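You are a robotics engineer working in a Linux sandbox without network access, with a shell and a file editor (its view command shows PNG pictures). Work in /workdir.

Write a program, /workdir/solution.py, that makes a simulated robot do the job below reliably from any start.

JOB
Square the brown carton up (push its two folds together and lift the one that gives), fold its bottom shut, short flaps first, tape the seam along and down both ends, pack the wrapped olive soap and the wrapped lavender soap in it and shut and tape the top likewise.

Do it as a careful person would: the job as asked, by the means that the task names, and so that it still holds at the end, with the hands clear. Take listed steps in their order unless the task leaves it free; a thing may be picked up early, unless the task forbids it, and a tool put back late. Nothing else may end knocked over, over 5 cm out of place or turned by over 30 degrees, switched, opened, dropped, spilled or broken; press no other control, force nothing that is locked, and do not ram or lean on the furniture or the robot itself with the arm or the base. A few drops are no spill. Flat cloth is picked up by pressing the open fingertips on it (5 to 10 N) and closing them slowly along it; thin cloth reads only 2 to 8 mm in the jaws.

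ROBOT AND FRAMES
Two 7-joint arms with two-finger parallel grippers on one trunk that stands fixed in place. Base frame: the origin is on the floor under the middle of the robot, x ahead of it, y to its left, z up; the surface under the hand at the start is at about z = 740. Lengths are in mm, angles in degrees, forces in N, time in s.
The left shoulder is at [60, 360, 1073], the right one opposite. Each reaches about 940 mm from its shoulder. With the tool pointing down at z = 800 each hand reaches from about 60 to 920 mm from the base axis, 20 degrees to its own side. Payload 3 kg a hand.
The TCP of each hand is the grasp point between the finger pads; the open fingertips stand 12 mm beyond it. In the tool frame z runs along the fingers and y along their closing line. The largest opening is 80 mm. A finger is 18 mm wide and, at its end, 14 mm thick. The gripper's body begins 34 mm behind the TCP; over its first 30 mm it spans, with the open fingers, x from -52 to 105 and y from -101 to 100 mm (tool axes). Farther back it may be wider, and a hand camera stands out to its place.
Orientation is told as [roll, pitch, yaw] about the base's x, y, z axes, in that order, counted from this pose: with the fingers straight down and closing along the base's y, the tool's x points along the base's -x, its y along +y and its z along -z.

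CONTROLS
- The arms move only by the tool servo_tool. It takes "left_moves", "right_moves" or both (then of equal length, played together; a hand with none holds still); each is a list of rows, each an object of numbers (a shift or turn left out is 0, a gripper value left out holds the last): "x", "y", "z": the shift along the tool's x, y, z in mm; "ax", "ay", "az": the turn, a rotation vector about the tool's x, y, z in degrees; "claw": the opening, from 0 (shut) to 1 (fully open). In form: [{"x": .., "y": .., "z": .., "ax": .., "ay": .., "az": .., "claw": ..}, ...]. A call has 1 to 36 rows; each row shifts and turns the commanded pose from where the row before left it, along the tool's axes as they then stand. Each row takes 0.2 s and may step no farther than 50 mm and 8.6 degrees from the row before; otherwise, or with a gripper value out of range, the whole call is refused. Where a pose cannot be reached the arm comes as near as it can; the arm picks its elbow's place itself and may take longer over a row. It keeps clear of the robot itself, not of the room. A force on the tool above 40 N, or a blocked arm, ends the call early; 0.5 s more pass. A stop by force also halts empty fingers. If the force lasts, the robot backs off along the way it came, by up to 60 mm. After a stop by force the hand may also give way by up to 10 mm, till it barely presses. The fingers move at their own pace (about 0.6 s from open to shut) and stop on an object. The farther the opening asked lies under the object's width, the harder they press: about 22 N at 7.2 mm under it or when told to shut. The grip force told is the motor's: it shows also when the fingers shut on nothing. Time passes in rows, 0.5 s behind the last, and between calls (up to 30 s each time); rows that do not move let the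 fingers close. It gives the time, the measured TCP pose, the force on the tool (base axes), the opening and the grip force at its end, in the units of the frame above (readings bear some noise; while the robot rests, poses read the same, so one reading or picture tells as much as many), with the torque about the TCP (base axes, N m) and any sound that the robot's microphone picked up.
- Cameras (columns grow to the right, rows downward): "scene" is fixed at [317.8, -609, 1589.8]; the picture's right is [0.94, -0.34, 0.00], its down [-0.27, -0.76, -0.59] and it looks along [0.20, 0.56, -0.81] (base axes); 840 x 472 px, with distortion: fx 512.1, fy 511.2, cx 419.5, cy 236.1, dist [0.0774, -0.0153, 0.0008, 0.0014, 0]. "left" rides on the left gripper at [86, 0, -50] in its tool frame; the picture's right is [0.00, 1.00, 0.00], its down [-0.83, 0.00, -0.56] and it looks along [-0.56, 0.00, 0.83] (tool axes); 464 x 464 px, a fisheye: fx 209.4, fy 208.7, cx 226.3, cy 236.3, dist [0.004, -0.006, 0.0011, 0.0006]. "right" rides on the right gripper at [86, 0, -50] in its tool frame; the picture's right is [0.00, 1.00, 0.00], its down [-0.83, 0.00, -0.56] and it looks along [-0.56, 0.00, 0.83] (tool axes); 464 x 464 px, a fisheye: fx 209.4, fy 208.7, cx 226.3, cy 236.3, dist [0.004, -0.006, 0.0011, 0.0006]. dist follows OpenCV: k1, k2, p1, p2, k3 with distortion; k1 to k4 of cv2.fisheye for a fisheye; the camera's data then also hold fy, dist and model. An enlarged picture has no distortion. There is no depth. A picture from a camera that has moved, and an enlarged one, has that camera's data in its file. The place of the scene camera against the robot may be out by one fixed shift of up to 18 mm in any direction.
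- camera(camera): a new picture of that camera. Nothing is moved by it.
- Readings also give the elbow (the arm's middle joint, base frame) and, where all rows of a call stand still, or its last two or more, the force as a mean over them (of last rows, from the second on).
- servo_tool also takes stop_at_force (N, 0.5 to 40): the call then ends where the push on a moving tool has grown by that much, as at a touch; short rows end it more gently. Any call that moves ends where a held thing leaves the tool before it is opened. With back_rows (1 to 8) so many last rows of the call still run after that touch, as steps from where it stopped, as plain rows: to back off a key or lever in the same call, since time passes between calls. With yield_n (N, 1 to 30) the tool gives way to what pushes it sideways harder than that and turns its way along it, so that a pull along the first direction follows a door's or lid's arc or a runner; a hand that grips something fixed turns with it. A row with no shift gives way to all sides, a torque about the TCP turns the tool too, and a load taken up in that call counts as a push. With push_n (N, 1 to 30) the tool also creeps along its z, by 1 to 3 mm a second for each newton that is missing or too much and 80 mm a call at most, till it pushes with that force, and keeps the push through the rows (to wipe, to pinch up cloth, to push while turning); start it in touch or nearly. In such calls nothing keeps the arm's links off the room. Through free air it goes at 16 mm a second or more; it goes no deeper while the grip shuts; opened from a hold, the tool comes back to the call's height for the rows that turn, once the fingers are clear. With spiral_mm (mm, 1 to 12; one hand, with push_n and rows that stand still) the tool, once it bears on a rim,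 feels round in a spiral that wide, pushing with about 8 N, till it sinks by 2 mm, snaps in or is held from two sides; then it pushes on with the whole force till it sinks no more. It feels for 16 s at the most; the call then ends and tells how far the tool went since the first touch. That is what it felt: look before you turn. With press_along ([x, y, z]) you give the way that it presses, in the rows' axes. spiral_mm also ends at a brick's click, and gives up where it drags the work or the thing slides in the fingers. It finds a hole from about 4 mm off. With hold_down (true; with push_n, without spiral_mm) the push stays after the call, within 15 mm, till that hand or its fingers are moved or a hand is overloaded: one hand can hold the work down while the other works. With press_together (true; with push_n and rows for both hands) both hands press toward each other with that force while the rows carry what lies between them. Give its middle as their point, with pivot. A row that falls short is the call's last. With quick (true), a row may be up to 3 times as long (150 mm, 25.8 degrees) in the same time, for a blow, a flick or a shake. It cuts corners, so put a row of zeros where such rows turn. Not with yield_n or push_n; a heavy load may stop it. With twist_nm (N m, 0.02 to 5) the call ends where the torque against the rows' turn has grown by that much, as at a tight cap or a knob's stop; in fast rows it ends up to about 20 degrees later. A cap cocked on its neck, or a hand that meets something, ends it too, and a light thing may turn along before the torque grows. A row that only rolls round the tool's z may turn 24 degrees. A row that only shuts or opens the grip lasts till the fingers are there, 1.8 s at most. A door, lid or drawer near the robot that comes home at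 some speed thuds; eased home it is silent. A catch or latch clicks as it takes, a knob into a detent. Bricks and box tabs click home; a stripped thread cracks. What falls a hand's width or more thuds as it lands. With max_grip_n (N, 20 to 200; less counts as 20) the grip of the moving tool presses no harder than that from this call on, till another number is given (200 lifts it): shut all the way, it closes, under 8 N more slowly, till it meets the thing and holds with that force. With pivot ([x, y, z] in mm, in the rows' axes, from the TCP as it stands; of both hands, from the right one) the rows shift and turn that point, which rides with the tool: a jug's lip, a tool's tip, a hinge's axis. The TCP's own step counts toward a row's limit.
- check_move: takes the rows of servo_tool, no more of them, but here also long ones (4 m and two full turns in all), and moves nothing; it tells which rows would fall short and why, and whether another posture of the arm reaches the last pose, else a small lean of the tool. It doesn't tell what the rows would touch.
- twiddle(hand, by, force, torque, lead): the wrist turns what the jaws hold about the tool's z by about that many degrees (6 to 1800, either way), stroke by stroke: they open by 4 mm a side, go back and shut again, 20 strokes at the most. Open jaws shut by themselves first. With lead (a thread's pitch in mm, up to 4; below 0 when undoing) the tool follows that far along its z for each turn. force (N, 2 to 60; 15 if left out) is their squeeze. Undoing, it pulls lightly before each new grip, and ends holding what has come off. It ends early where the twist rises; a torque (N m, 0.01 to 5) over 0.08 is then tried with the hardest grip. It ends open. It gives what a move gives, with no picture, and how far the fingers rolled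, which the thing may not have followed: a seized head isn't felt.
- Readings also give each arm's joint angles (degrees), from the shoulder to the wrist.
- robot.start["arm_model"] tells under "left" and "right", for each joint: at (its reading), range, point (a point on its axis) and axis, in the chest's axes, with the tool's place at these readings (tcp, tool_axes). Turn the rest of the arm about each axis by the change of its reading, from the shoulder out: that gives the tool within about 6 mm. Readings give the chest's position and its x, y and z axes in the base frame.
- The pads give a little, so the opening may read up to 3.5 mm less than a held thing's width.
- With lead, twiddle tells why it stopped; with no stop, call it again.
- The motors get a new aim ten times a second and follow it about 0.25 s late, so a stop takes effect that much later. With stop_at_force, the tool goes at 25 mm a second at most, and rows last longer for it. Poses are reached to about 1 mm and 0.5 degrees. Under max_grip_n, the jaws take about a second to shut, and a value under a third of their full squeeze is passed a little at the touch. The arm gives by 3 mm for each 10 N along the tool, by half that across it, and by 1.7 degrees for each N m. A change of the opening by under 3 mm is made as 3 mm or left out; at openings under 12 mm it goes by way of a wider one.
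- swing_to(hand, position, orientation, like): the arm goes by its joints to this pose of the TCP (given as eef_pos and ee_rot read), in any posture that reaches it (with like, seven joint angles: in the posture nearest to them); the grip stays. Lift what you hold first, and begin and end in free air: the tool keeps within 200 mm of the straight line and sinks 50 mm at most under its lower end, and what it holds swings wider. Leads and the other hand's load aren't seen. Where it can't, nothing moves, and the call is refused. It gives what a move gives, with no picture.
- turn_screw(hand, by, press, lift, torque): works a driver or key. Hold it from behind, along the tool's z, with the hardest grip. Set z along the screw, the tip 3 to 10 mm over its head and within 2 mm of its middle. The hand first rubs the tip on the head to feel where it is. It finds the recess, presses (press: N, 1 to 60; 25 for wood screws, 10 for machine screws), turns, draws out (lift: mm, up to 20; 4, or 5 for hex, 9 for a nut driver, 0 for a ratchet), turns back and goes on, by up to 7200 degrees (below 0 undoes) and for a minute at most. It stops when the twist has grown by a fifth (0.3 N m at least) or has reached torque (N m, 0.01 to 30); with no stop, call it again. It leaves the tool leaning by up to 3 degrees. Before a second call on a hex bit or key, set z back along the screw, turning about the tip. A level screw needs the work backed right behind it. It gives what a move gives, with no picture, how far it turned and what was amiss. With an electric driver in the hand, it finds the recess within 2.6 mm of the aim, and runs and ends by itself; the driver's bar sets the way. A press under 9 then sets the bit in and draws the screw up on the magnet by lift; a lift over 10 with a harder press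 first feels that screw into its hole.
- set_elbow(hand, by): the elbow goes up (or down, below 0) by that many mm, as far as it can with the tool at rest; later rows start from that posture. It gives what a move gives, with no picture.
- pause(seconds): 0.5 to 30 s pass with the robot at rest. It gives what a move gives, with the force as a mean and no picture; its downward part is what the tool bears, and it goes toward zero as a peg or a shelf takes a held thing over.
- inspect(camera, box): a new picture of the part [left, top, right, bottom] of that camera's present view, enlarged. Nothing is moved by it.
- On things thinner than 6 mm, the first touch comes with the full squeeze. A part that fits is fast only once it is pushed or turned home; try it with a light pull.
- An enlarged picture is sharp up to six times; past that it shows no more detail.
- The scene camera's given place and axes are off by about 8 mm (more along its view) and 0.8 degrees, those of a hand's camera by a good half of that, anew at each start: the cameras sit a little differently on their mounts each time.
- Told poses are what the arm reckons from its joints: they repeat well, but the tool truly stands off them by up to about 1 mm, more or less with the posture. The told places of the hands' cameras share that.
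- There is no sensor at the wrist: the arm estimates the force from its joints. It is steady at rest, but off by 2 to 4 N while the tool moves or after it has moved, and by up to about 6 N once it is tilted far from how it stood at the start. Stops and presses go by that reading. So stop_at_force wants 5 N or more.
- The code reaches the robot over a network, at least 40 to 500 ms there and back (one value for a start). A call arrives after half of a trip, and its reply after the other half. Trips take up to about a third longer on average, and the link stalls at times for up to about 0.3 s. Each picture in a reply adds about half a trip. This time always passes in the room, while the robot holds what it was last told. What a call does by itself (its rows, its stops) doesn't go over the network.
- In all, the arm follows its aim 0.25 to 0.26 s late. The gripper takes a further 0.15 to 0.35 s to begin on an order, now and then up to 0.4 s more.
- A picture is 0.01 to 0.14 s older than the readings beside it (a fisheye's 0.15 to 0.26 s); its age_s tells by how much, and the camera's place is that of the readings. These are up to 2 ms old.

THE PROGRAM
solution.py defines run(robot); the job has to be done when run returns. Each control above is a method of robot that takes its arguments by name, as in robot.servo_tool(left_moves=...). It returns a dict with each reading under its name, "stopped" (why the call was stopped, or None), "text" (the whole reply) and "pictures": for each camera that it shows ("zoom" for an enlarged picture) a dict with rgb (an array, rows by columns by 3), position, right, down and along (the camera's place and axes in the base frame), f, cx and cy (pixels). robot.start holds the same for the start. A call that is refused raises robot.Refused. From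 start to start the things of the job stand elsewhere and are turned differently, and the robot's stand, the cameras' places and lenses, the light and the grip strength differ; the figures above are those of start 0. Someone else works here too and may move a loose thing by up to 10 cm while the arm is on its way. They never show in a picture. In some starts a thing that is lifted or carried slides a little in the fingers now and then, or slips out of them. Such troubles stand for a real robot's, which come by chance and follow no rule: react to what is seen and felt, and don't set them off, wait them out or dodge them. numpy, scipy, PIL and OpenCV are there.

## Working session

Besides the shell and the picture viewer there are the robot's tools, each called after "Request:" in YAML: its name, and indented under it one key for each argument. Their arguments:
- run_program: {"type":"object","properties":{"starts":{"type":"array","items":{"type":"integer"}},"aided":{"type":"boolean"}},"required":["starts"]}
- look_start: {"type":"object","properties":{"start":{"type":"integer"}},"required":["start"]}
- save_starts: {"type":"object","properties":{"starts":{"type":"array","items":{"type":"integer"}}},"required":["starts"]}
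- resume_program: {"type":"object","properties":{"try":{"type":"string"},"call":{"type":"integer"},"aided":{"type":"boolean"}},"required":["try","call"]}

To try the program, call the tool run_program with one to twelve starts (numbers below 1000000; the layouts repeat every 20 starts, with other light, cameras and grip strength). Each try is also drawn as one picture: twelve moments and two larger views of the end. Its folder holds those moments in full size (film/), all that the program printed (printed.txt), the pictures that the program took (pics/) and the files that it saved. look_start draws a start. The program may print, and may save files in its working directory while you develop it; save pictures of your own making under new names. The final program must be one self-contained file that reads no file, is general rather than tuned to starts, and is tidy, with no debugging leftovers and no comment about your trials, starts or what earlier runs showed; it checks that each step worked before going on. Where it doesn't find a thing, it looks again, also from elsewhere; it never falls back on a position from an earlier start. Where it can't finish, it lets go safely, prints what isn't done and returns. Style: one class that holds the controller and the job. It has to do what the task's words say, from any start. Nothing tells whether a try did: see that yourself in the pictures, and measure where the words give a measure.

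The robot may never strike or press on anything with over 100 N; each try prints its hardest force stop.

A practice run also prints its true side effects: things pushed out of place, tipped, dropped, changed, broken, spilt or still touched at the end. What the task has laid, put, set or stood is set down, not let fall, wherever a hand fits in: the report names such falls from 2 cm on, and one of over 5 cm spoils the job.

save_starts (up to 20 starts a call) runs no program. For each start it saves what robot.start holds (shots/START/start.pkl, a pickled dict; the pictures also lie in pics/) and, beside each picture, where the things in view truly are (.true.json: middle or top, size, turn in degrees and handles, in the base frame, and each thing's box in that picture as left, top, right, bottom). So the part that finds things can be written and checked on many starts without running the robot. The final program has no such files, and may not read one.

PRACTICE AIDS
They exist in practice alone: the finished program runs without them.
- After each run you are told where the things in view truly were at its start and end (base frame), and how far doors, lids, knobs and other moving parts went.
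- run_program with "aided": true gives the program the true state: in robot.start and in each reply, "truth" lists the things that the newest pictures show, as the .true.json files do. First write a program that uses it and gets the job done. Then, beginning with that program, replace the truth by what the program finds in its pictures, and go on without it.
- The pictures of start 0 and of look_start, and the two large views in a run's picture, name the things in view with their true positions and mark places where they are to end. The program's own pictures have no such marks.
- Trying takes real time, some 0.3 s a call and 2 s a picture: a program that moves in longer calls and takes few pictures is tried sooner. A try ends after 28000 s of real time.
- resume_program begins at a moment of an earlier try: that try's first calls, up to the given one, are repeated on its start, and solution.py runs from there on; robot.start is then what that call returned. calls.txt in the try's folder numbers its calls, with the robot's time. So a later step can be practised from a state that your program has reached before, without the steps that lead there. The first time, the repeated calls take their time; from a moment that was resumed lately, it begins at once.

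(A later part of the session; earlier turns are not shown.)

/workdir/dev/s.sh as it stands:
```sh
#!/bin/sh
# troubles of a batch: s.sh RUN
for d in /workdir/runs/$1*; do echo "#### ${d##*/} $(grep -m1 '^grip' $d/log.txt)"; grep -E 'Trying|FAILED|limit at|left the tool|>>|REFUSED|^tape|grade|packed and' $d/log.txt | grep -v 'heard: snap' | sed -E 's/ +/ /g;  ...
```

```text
truly, parts that move: brown carton back bottom flap turns from 90 (shut) to 0 (open) degrees: 0 at the start, -81.4 to 90.3 on the way, 90.2 at the end; brown carton right bottom flap turns from 90 (shut) to 0 (open) degrees: -0 at the start, -0 to 169.4 on the way, 89.9 at the end; brown carton back wall turns from 90 (shut) to 0 (open) degrees: 178 at the start, 45.2 to 178 on the way, 92.4 at the end; brown carton right wall turns from 90 (shut) to 0 (open) degrees: 2 at the start, 2 to 134.8 on the way, 87.6 at the end; brown carton back top flap turns from 90 (shut) to 0 (open) degrees: 0 at the start, -83.3 to 1 on the way, -40.8 at the end; brown carton right top flap turns from 90 (shut) to 0 (open) degrees: -0 at the start, -0 to -0 on the way, 0 at the end; brown carton front bottom flap turns from 90 (shut) to 0 (open) degrees: 0 at the start, -81.9 to 90.3 on the way, 90.2 at the end; brown carton left bottom flap turns from 90 (shut) to 0 (open) degrees: 0 at the start, 0 to 166.5 on the way, 89.9 at the end
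FAILED a thing cannot be found any more

start 47: the program ran to its end; ended at 677 s after 350 calls; force stops 0; side effects: none; picture: runs/065_start47/film.png
truly, at the start (base frame, mm): brown carton middle [588.0, -140.0, 742.0], turned -61.0 degrees; wrapped olive soap middle [393.0, 98.0, 760.0], turned -108.0 degrees; brown carton inside top [549.0, -161.0, 818.0], turned -61.0 degrees; wrapped lavender soap middle [564.0, 72.0, 760.0], turned -34.0 degrees; brown carton back bottom flap middle [583.0, -314.0, 751.0], turned to 0.0 degrees (shut 90.0, open 0.0); brown carton front bottom flap middle [510.0, -183.0, 742.0], turned to 0.0 degrees (shut 90.0, open 0.0); brown carton left bottom flap middle [497.0, -150.0, 748.0], turned to 0.0 degrees (shut 90.0, open 0.0); brown carton back wall middle [661.0, -271.0, 751.0], turned to 178.0 degrees (shut 90.0, open 0.0); brown carton left wall middle [571.0, -109.0, 748.0], turned to 2.0 degrees (shut 90.0, open 0.0); brown carton back top flap middle [738.0, -227.0, 751.0], turned to 0.0 degrees (shut 90.0, open 0.0); brown carton left top flap middle [645.0, -68.0, 748.0], turned to 0.0 degrees (shut 90.0, open 0.0); red tape gun middle [539.0, -586.0, 769.0], turned 10.0 degrees; brown carton front top flap middle [665.0, -96.0, 742.0], turned to 0.0 degrees (shut 90.0, open 0.0)
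truly, at the end (base frame, mm): brown carton middle [561.0, 37.0, 792.0], turned -168.0 degrees; brown carton right top flap middle [471.0, 97.0, 839.0], turned to 90.0 degrees (shut 90.0, open 0.0); brown carton left top flap middle [616.0, 125.0, 839.0], turned to 90.0 degrees (shut 90.0, open 0.0); brown carton front top flap middle [554.0, 74.0, 843.0], turned to 90.3 degrees (shut 90.0, open 0.0); brown carton back top flap middle [534.0, 149.0, 843.0], turned to 90.3 degrees (shut 90.0, open 0.0); brown carton right wall middle [434.0, 89.0, 792.0], turned to 88.3 degrees (shut 90.0, open 0.0); brown carton left wall middle [653.0, 134.0, 792.0], turned to 88.3 degrees (shut 90.0, open 0.0); brown carton back wall middle [526.0, 186.0, 792.0], turned to 91.7 degrees (shut 90.0, open 0.0)
truly, parts that move: brown carton back bottom flap turns from 90 (shut) to 0 (open) degrees: 0 at the start, -82.4 to 90.3 on the way, 90 at the end; brown carton front bottom flap turns from 90 (shut) to 0 (open) degrees: 0 at the start, -81.9 to 90.3 on the way, 90 at the end; brown carton left bottom flap turns from 90 (shut) to 0 (open) degrees: 0 at the start, 0 to 167.8 on the way, 89.7 at the end; brown carton back wall turns from 90 (shut) to 0 (open) degrees: 178 at the start, 45.1 to 178 on the way, 91.7 at the end; brown carton left wall turns from 90 (shut) to 0 (open) degrees: 2 at the start, 2 to 134.9 on the way, 88.3 at the end; brown carton back top flap turns from 90 (shut) to 0 (open) degrees: 0 at the start, -82.4 to 90.3 on the way, 90.3 at the end; brown carton left top flap turns from 90 (shut) to 0 (open) degrees: 0 at the start, 0 to 165.1 on the way, 90 at the end; brown carton front top flap turns from 90 (shut) to 0 (open) degrees: 0 at the start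, -80.6 to 90.3 on the way, 90.3 at the end

start 48: the program ran to its end; ended at 735 s after 340 calls; force stops 0; side effects: none; picture: runs/065_start48/film.png
truly, at the start (base frame, mm): brown carton middle [482.0, -224.0, 742.0], turned -104.0 degrees; wrapped olive soap middle [336.0, 56.0, 760.0], turned -75.0 degrees; brown carton inside top [438.0, -214.0, 818.0], turned -104.0 degrees; wrapped lavender soap middle [468.0, 101.0, 760.0], turned -117.0 degrees; brown carton back top flap middle [533.0, -391.0, 751.0], turned to 0.0 degrees (shut 90.0, open 0.0); brown carton back wall middle [446.0, -370.0, 751.0], turned to 178.0 degrees (shut 90.0, open 0.0); brown carton right top flap middle [521.0, -424.0, 744.0], turned to -0.0 degrees (shut 90.0, open 0.0); brown carton right wall middle [438.0, -404.0, 744.0], turned to 2.0 degrees (shut 90.0, open 0.0); brown carton back bottom flap middle [360.0, -349.0, 751.0], turned to 0.0 degrees (shut 90.0, open 0.0); brown carton right bottom flap middle [355.0, -384.0, 744.0], turned to -0.0 degrees (shut 90.0, open 0.0); brown carton front top flap middle [568.0, -245.0, 742.0], turned to 0.0 degrees (shut 90.0, open 0.0); red tape gun middle [489.0, -636.0, 769.0], turned 10.0 degrees; brown carton left top flap middle [573.0, -210.0, 748.0], turned to 0.0 degrees (shut 90.0, open 0.0); brown carton left wall middle [490.0, -190.0, 748.0], turned to 2.0 degrees (shut 90.0, open 0.0); brown carton front bottom flap middle [395.0, -203.0, 742.0], turned to 0.0 degrees (shut 90.0, open 0.0); leaflet middle [794.0, -300.0, 873.0], turned -90.0 degrees
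truly, at the end (base frame, mm): brown carton middle [575.0, 34.0, 792.0], turned -165.0 degrees; brown carton left top flap middle [624.0, 126.0, 839.0], turned to 90.0 degrees (shut 90.0, open 0.0); brown carton right top flap middle [481.0, 90.0, 839.0], turned to 90.0 degrees (shut 90.0, open 0.0); brown carton front top flap middle [565.0, 71.0, 843.0], turned to 90.3 degrees (shut 90.0, open 0.0); brown carton back top flap middle [540.0, 145.0, 843.0], turned to 90.3 degrees (shut 90.0, open 0.0); brown carton left wall middle [661.0, 137.0, 792.0], turned to 88.0 degrees (shut 90.0, open 0.0); brown carton right wall middle [445.0, 79.0, 792.0], turned to 88.0 degrees (shut 90.0, open 0.0); brown carton back wall middle [530.0, 182.0, 792.0], turned to 92.0 degrees (shut 90.0, open 0.0)
truly, parts that move: brown carton back top flap turns from 90 (shut) to 0 (open) degrees: 0 at the start, -82.6 to 90.3 on the way, 90.3 at the end; brown carton back wall turns from 90 (shut) to 0 (open) degrees: 178 at the start, 45 to 178 on the way, 92 at the end; brown carton right top flap turns from 90 (shut) to 0 (open) degrees: -0 at the start, -0 to 166 on the way, 90 at the end; brown carton right wall turns from 90 (shut) to 0 (open) degrees: 2 at the start, 2 to 135 on the way, 88 at the end; brown carton back bottom flap turns from 90 (shut) to 0 (open) degrees: 0 at the start, -81.6 to 90.3 on the way, 90 at the end; brown carton right bottom flap turns from 90 (shut) to 0 (open) degrees: -0 at the start, -0 to 169.1 on the way, 89.7 at the end; brown carton front top flap turns from 90 (shut) to 0 (open) degrees: 0 at the start, -82.3 to 90.3 on the way, 90.3 at the end; brown carton left top flap turns from 90 (shut) to 0 (open) degrees: 0 at the start, 0 to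 167.7 on the way, 90 at the end

start 49: the program ran to its end; ended at 663 s after 327 calls; force stops 0; side effects: none; picture: runs/065_start49/film.png
truly, at the start (base frame, mm): brown carton middle [565.0, 0.0, 742.0], turned -118.0 degrees; wrapped olive soap middle [302.0, 89.0, 760.0], turned 90.0 degrees; brown carton inside top [526.0, 20.0, 818.0], turned -118.0 degrees; wrapped lavender soap middle [476.0, 214.0, 760.0], turned 121.0 degrees; brown carton back top flap middle [574.0, -174.0, 751.0], turned to 0.0 degrees (shut 90.0, open 0.0); leaflet middle [833.0, -187.0, 873.0], turned -101.0 degrees; brown carton front top flap middle [644.0, -42.0, 742.0], turned to 0.0 degrees (shut 90.0, open 0.0); brown carton left top flap middle [657.0, -9.0, 748.0], turned to 0.0 degrees (shut 90.0, open 0.0); brown carton back wall middle [495.0, -133.0, 751.0], turned to 178.0 degrees (shut 90.0, open 0.0); brown carton left wall middle [582.0, 31.0, 748.0], turned to 2.0 degrees (shut 90.0, open 0.0); brown carton back bottom flap middle [417.0, -92.0, 751.0], turned to 0.0 degrees (shut 90.0, open 0.0); brown carton front bottom flap middle [487.0, 41.0, 742.0], turned to 0.0 degrees (shut 90.0, open 0.0); brown carton left bottom flap middle [506.0, 70.0, 748.0], turned to 0.0 degrees (shut 90.0, open 0.0); brown carton right bottom flap middle [404.0, -124.0, 744.0], turned to -0.0 degrees (shut 90.0, open 0.0)
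truly, at the end (base frame, mm): brown carton middle [569.0, 36.0, 792.0], turned -168.0 degrees; brown carton left top flap middle [623.0, 124.0, 839.0], turned to 90.0 degrees (shut 90.0, open 0.0); brown carton right top flap middle [479.0, 97.0, 839.0], turned to 90.0 degrees (shut 90.0, open 0.0); brown carton front top flap middle [561.0, 74.0, 843.0], turned to 90.3 degrees (shut 90.0, open 0.0); brown carton back top flap middle [541.0, 148.0, 843.0], turned to 90.3 degrees (shut 90.0, open 0.0); brown carton left wall middle [661.0, 134.0, 792.0], turned to 88.0 degrees (shut 90.0, open 0.0); brown carton right wall middle [441.0, 88.0, 792.0], turned to 88.0 degrees (shut 90.0, open 0.0); brown carton back wall middle [533.0, 186.0, 792.0], turned to 92.0 degrees (shut 90.0, open 0.0); brown carton back bottom flap middle [541.0, 148.0, 742.0], turned to 90.0 degrees (shut 90.0, open 0.0)
truly, parts that move: brown carton back top flap turns from 90 (shut) to 0 (open) degrees: 0 at the start, -82.7 to 90.3 on the way, 90.3 at the end; brown carton front top flap turns from 90 (shut) to 0 (open) degrees: 0 at the start, -80.2 to 90.3 on the way, 90.3 at the end; brown carton left top flap turns from 90 (shut) to 0 (open) degrees: 0 at the start, 0 to 167.5 on the way, 90 at the end; brown carton back wall turns from 90 (shut) to 0 (open) degrees: 178 at the start, 45.2 to 178 on the way, 92 at the end; brown carton left wall turns from 90 (shut) to 0 (open) degrees: 2 at the start, 2 to 134.8 on the way, 88 at the end; brown carton back bottom flap turns from 90 (shut) to 0 (open) degrees: 0 at the start, -82.2 to 90.3 on the way, 90 at the end; brown carton front bottom flap turns from 90 (shut) to 0 (open) degrees: 0 at the start, -81.2 to 90.3 on the way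, 90 at the end; brown carton left bottom flap turns from 90 (shut) to 0 (open) degrees: 0 at the start, 0 to 168.5 on the way, 89.7 at the end

start 50: the program ran to its end; ended at 735 s after 346 calls; force stops 0; side effects: none; picture: runs/065_start50/film.png
truly, at the start (base frame, mm): brown carton middle [629.0, -208.0, 742.0], turned -24.0 degrees; wrapped olive soap middle [597.0, 107.0, 760.0], turned -73.0 degrees; brown carton inside top [611.0, -249.0, 818.0], turned -24.0 degrees; wrapped lavender soap middle [708.0, 37.0, 760.0], turned -80.0 degrees; brown carton left bottom flap middle [563.0, -272.0, 748.0], turned to 0.0 degrees (shut 90.0, open 0.0); brown carton front bottom flap middle [593.0, -289.0, 742.0], turned to 0.0 degrees (shut 90.0, open 0.0); brown carton left wall middle [597.0, -194.0, 748.0], turned to 2.0 degrees (shut 90.0, open 0.0); brown carton back bottom flap middle [730.0, -350.0, 751.0], turned to 0.0 degrees (shut 90.0, open 0.0); brown carton back wall middle [766.0, -269.0, 751.0], turned to 178.0 degrees (shut 90.0, open 0.0); brown carton left top flap middle [631.0, -116.0, 748.0], turned to 0.0 degrees (shut 90.0, open 0.0); brown carton front top flap middle [665.0, -127.0, 742.0], turned to 0.0 degrees (shut 90.0, open 0.0); brown carton back top flap middle [802.0, -188.0, 751.0], turned to 0.0 degrees (shut 90.0, open 0.0); brown carton right top flap middle [833.0, -206.0, 744.0], turned to -0.0 degrees (shut 90.0, open 0.0); red tape gun middle [689.0, -636.0, 769.0], turned 10.0 degrees
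truly, at the end (base frame, mm): brown carton middle [579.0, 37.0, 792.0], turned -169.0 degrees; brown carton left top flap middle [634.0, 125.0, 839.0], turned to 90.0 degrees (shut 90.0, open 0.0); brown carton right top flap middle [489.0, 98.0, 839.0], turned to 90.0 degrees (shut 90.0, open 0.0); brown carton back top flap middle [552.0, 149.0, 843.0], turned to 90.3 degrees (shut 90.0, open 0.0); brown carton front top flap middle [572.0, 74.0, 843.0], turned to 90.3 degrees (shut 90.0, open 0.0); brown carton left wall middle [671.0, 134.0, 792.0], turned to 88.2 degrees (shut 90.0, open 0.0); brown carton right wall middle [452.0, 89.0, 792.0], turned to 88.2 degrees (shut 90.0, open 0.0); brown carton back wall middle [544.0, 186.0, 792.0], turned to 91.8 degrees (shut 90.0, open 0.0); brown carton back bottom flap middle [552.0, 149.0, 742.0], turned to 90.0 degrees (shut 90.0, open 0.0)
truly, parts that move: brown carton left bottom flap turns from 90 (shut) to 0 (open) degrees: 0 at the start, 0 to 165.1 on the way, 89.7 at the end; brown carton front bottom flap turns from 90 (shut) to 0 (open) degrees: 0 at the start, -80.2 to 90.3 on the way, 90 at the end; brown carton left wall turns from 90 (shut) to 0 (open) degrees: 2 at the start, 2 to 134.9 on the way, 88.2 at the end; brown carton back bottom flap turns from 90 (shut) to 0 (open) degrees: 0 at the start, -81.6 to 90.3 on the way, 90 at the end; brown carton back wall turns from 90 (shut) to 0 (open) degrees: 178 at the start, 45.1 to 178 on the way, 91.8 at the end; brown carton left top flap turns from 90 (shut) to 0 (open) degrees: 0 at the start, 0 to 165.1 on the way, 90 at the end; brown carton front top flap turns from 90 (shut) to 0 (open) degrees: 0 at the start, -80.9 to 90.3 on the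 way, 90.3 at the end; brown carton back top flap turns from 90 (shut) to 0 (open) degrees: 0 at the start, -82.8 to 90.3 on the way, 90.3 at the end

start 51: the program ran to its end; ended at 74 s after 50 calls; force stops 0; side effects: none; picture: runs/065_start51/film.png
truly, at the start (base frame, mm): brown carton middle [703.0, -47.0, 742.0], turned -85.0 degrees; wrapped olive soap middle [525.0, 220.0, 760.0], turned 8.0 degrees; brown carton inside top [659.0, -51.0, 818.0], turned -85.0 degrees; wrapped lavender soap middle [729.0, 239.0, 760.0], turned 95.0 degrees; brown carton front bottom flap middle [615.0, -54.0, 742.0], turned to 0.0 degrees (shut 90.0, open 0.0); brown carton left bottom flap middle [616.0, -19.0, 748.0], turned to 0.0 degrees (shut 90.0, open 0.0); brown carton back bottom flap middle [627.0, -204.0, 751.0], turned to 0.0 degrees (shut 90.0, open 0.0); brown carton right bottom flap middle [633.0, -238.0, 744.0], turned to -0.0 degrees (shut 90.0, open 0.0); brown carton left wall middle [700.0, -12.0, 748.0], turned to 2.0 degrees (shut 90.0, open 0.0); brown carton back wall middle [715.0, -197.0, 751.0], turned to 178.0 degrees (shut 90.0, open 0.0); brown carton right wall middle [718.0, -232.0, 744.0], turned to 2.0 degrees (shut 90.0, open 0.0); brown carton left top flap middle [785.0, -5.0, 748.0], turned to 0.0 degrees (shut 90.0, open 0.0); brown carton front top flap middle [792.0, -40.0, 742.0], turned to 0.0 degrees (shut 90.0, open 0.0); brown carton back top flap middle [804.0, -190.0, 751.0], turned to 0.0 degrees (shut 90.0, open 0.0); brown carton right top flap middle [803.0, -225.0, 744.0], turned to -0.0 degrees (shut 90.0, open 0.0)
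truly, at the end (base frame, mm): brown carton middle [703.0, -47.0, 742.0], turned -85.0 degrees; wrapped olive soap middle [525.0, 220.0, 760.0], turned 8.0 degrees; brown carton inside top [659.0, -51.0, 818.0], turned -85.0 degrees; wrapped lavender soap middle [729.0, 239.0, 760.0], turned 95.0 degrees; red tape gun middle [689.0, -486.0, 769.0], turned 10.0 degrees; brown carton right bottom flap middle [633.0, -238.0, 744.0], turned to -0.0 degrees (shut 90.0, open 0.0); brown carton back bottom flap middle [627.0, -204.0, 751.0], turned to 0.0 degrees (shut 90.0, open 0.0); brown carton right wall middle [718.0, -232.0, 744.0], turned to 2.0 degrees (shut 90.0, open 0.0); brown carton back wall middle [715.0, -197.0, 751.0], turned to 178.0 degrees (shut 90.0, open 0.0); brown carton right top flap middle [803.0, -225.0, 744.0], turned to -0.0 degrees (shut 90.0, open 0.0); brown carton back top flap middle [804.0, -190.0, 751.0], turned to 0.0 degrees (shut 90.0, open 0.0)
truly, parts that move: brown carton front bottom flap turns from 90 (shut) to 0 (open) degrees: 0 at the start, 0 to 0 on the way, 0 at the end; brown carton left bottom flap turns from 90 (shut) to 0 (open) degrees: 0 at the start, 0 to 0 on the way, 0 at the end; brown carton back bottom flap turns from 90 (shut) to 0 (open) degrees: 0 at the start, 0 to 0 on the way, 0 at the end; brown carton right bottom flap turns from 90 (shut) to 0 (open) degrees: -0 at the start, -0 to -0 on the way, -0 at the end; brown carton left wall turns from 90 (shut) to 0 (open) degrees: 2 at the start, 2 to 2 on the way, 2 at the end; brown carton back wall turns from 90 (shut) to 0 (open) degrees: 178 at the start, 178 to 178 on the way, 178 at the end; brown carton right wall turns from 90 (shut) to 0 (open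) degrees: 2 at the start, 2 to 2 on the way, 2 at the end; brown carton left top flap turns from 90 (shut) to 0 (open) degrees: 0 at the start, 0 to 0 on the way, 0 at the end
FAILED the carton, the tape gun and both soaps are not all to be seen
```

```bash
cd /workdir; sh dev/s.sh 065; wc -l src/*.py
```

```text
#### 065_start40 grip 29.5
 olive grades [78. 51.]
 lavender grades [75. 69.]
Trying again, as the gun has slid in the fingers.
tape [53. 59.] [[56, 59, 52, 49, 44], [38, 33, 33, 33, 32]]
 >> 315 heard: thud
 STOP 315 row 5 (left hand): the held thing left the tool
Trying again, as the left hand does not get through.
 lavender grades [57. 48.]
Trying again, as the gun has slid in the fingers.
 STOP 387 row 27 (right hand): the held thing left the tool
Trying again, as the right hand does not get through.
 gun grade 0.61
tape [49. 57.] [[54, 56, 55, 57, 53], [46, 42, 38, 44, 42]]
The carton is packed and taped shut.
#### 065_start41 grip 43.5
 lavender grades [71. 63.]
tape [42. 48.] [[42, 39, 41, 40, 39], [38, 35, 38, 36, 33]]
tape [45. 47.] [[46, 48, 47, 46, 44], [39, 37, 37, 37, 35]]
The carton is packed and taped shut.
#### 065_start42 grip 20.2
 lavender grades [72. 62.]
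tape [42. 49.] [[49, 48, 50, 50, 48], [36, 34, 35, 35, 32]]
tape [40. 47.] [[52, 54, 53, 49, 52], [40, 39, 37, 37, 36]]
The carton is packed and taped shut.
#### 065_start43 grip 22.6
 lavender grades [74. 64.]
tape [44. 49.] [[42, 42, 41, 52, 41], [39, 39, 40, 38, 38]]
 STOP 266 row 27 (left hand): the force on the tool passed its limit at 40 N 
tape [45. 49.] [[48, 53, 51, 49, 46], [42, 41, 38, 39, 38]]
The carton is packed and taped shut.
#### 065_start44 grip 27.2
 gun grade 0.8
 lavender grades [73. 65.]
Trying again, as the gun has slid in the fingers.
Trying again, as the gun has slid in the fingers.
Trying again, as the gun has slid in the fingers.
tape [47. 53.] [[21, 23, 23, 21, 18], [40, 39, 41, 41, 38]]
 STOP 419 row 4 (left hand): the held thing left the tool
Trying again, as the fingers lose the soap.
tape [45. 51.] [[37, 37, 37, 34, 34], [42, 40, 38, 40, 37]]
The carton is packed and taped shut.
#### 065_start45 grip 42.8
 lavender grades [74. 64.]
 STOP 181 row 29 (right hand): the held thing left the tool
 gun grade 0.79
tape [45. 51.] [[51, 54, 56, 62, 55], [34, 31, 35, 35, 31]]
 STOP 239 row 4 (left hand): the held thing left the tool
Trying again, as the fingers lose the soap.
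 STOP 330 row 5 (right hand): the held thing left the tool
Trying again, as the right hand does not get through.
 gun grade 0.76
tape [40. 48.] [[56, 56, 56, 56, 53], [44, 40, 39, 42, 39]]
The carton is packed and taped shut.
#### 065_start46 grip 22.7
 lavender grades [73. 63.]
 STOP 21 row 4 (left hand): the held thing left the tool
tape [43. 47.] [[36, 38, 41, 39, 35], [32, 33, 33, 30, 29]]
Trying again, as the fingers lose the soap.
FAILED a thing cannot be found any more ['pack', 'persist', 'pack_next', 'pack_soap', 'park_soap', 'see_soap', 'search']
#### 065_start47 grip 29.5
 lavender grades [78. 65.]
 STOP 21 row 4 (left hand): the held thing left the tool
tape [42. 47.] [[42, 40, 42, 42, 38], [39, 39, 40, 41, 37]]
tape [36. 42.] [[47, 50, 50, 49, 45], [41, 40, 39, 39, 38]]
The carton is packed and taped shut.
#### 065_start48 grip 30.7
 gun grade 0.79
 olive grades [78. 61.]
 lavender grades [73. 65.]
tape [42. 46.] [[43, 46, 47, 44, 44], [30, 30, 31, 30, 30]]
tape [42. 46.] [[49, 50, 48, 46, 46], [35, 34, 35, 33, 33]]
The carton is packed and taped shut.
#### 065_start49 grip 32.1
 gun grade 0.79
 olive grades [80. 63.]
 lavender grades [75. 67.]
tape [42. 46.] [[35, 37, 37, 34, 32], [39, 35, 38, 38, 35]]
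tape [40. 43.] [[52, 55, 52, 51, 48], [40, 40, 40, 37, 37]]
The carton is packed and taped shut.
#### 065_start50 grip 43.8
 gun grade 0.78
 lavender grades [71. 59.]
tape [49. 57.] [[24, 24, 25, 21, 22], [37, 37, 39, 36, 35]]
tape [48. 55.] [[34, 36, 36, 29, 30], [39, 39, 35, 38, 36]]
The carton is packed and taped shut.
#### 065_start51 
FAILED the carton, the tape gun and both soaps are not all to be seen ['survey']
  251 src/a_head.py
  333 src/b_ctl.py
  182 src/c_survey.py
  137 src/d_square.py
  161 src/e_shut.py
  293 src/f_tape.py
   65 src/g_pack.py
   57 src/z_tail.py
 1479 total
```

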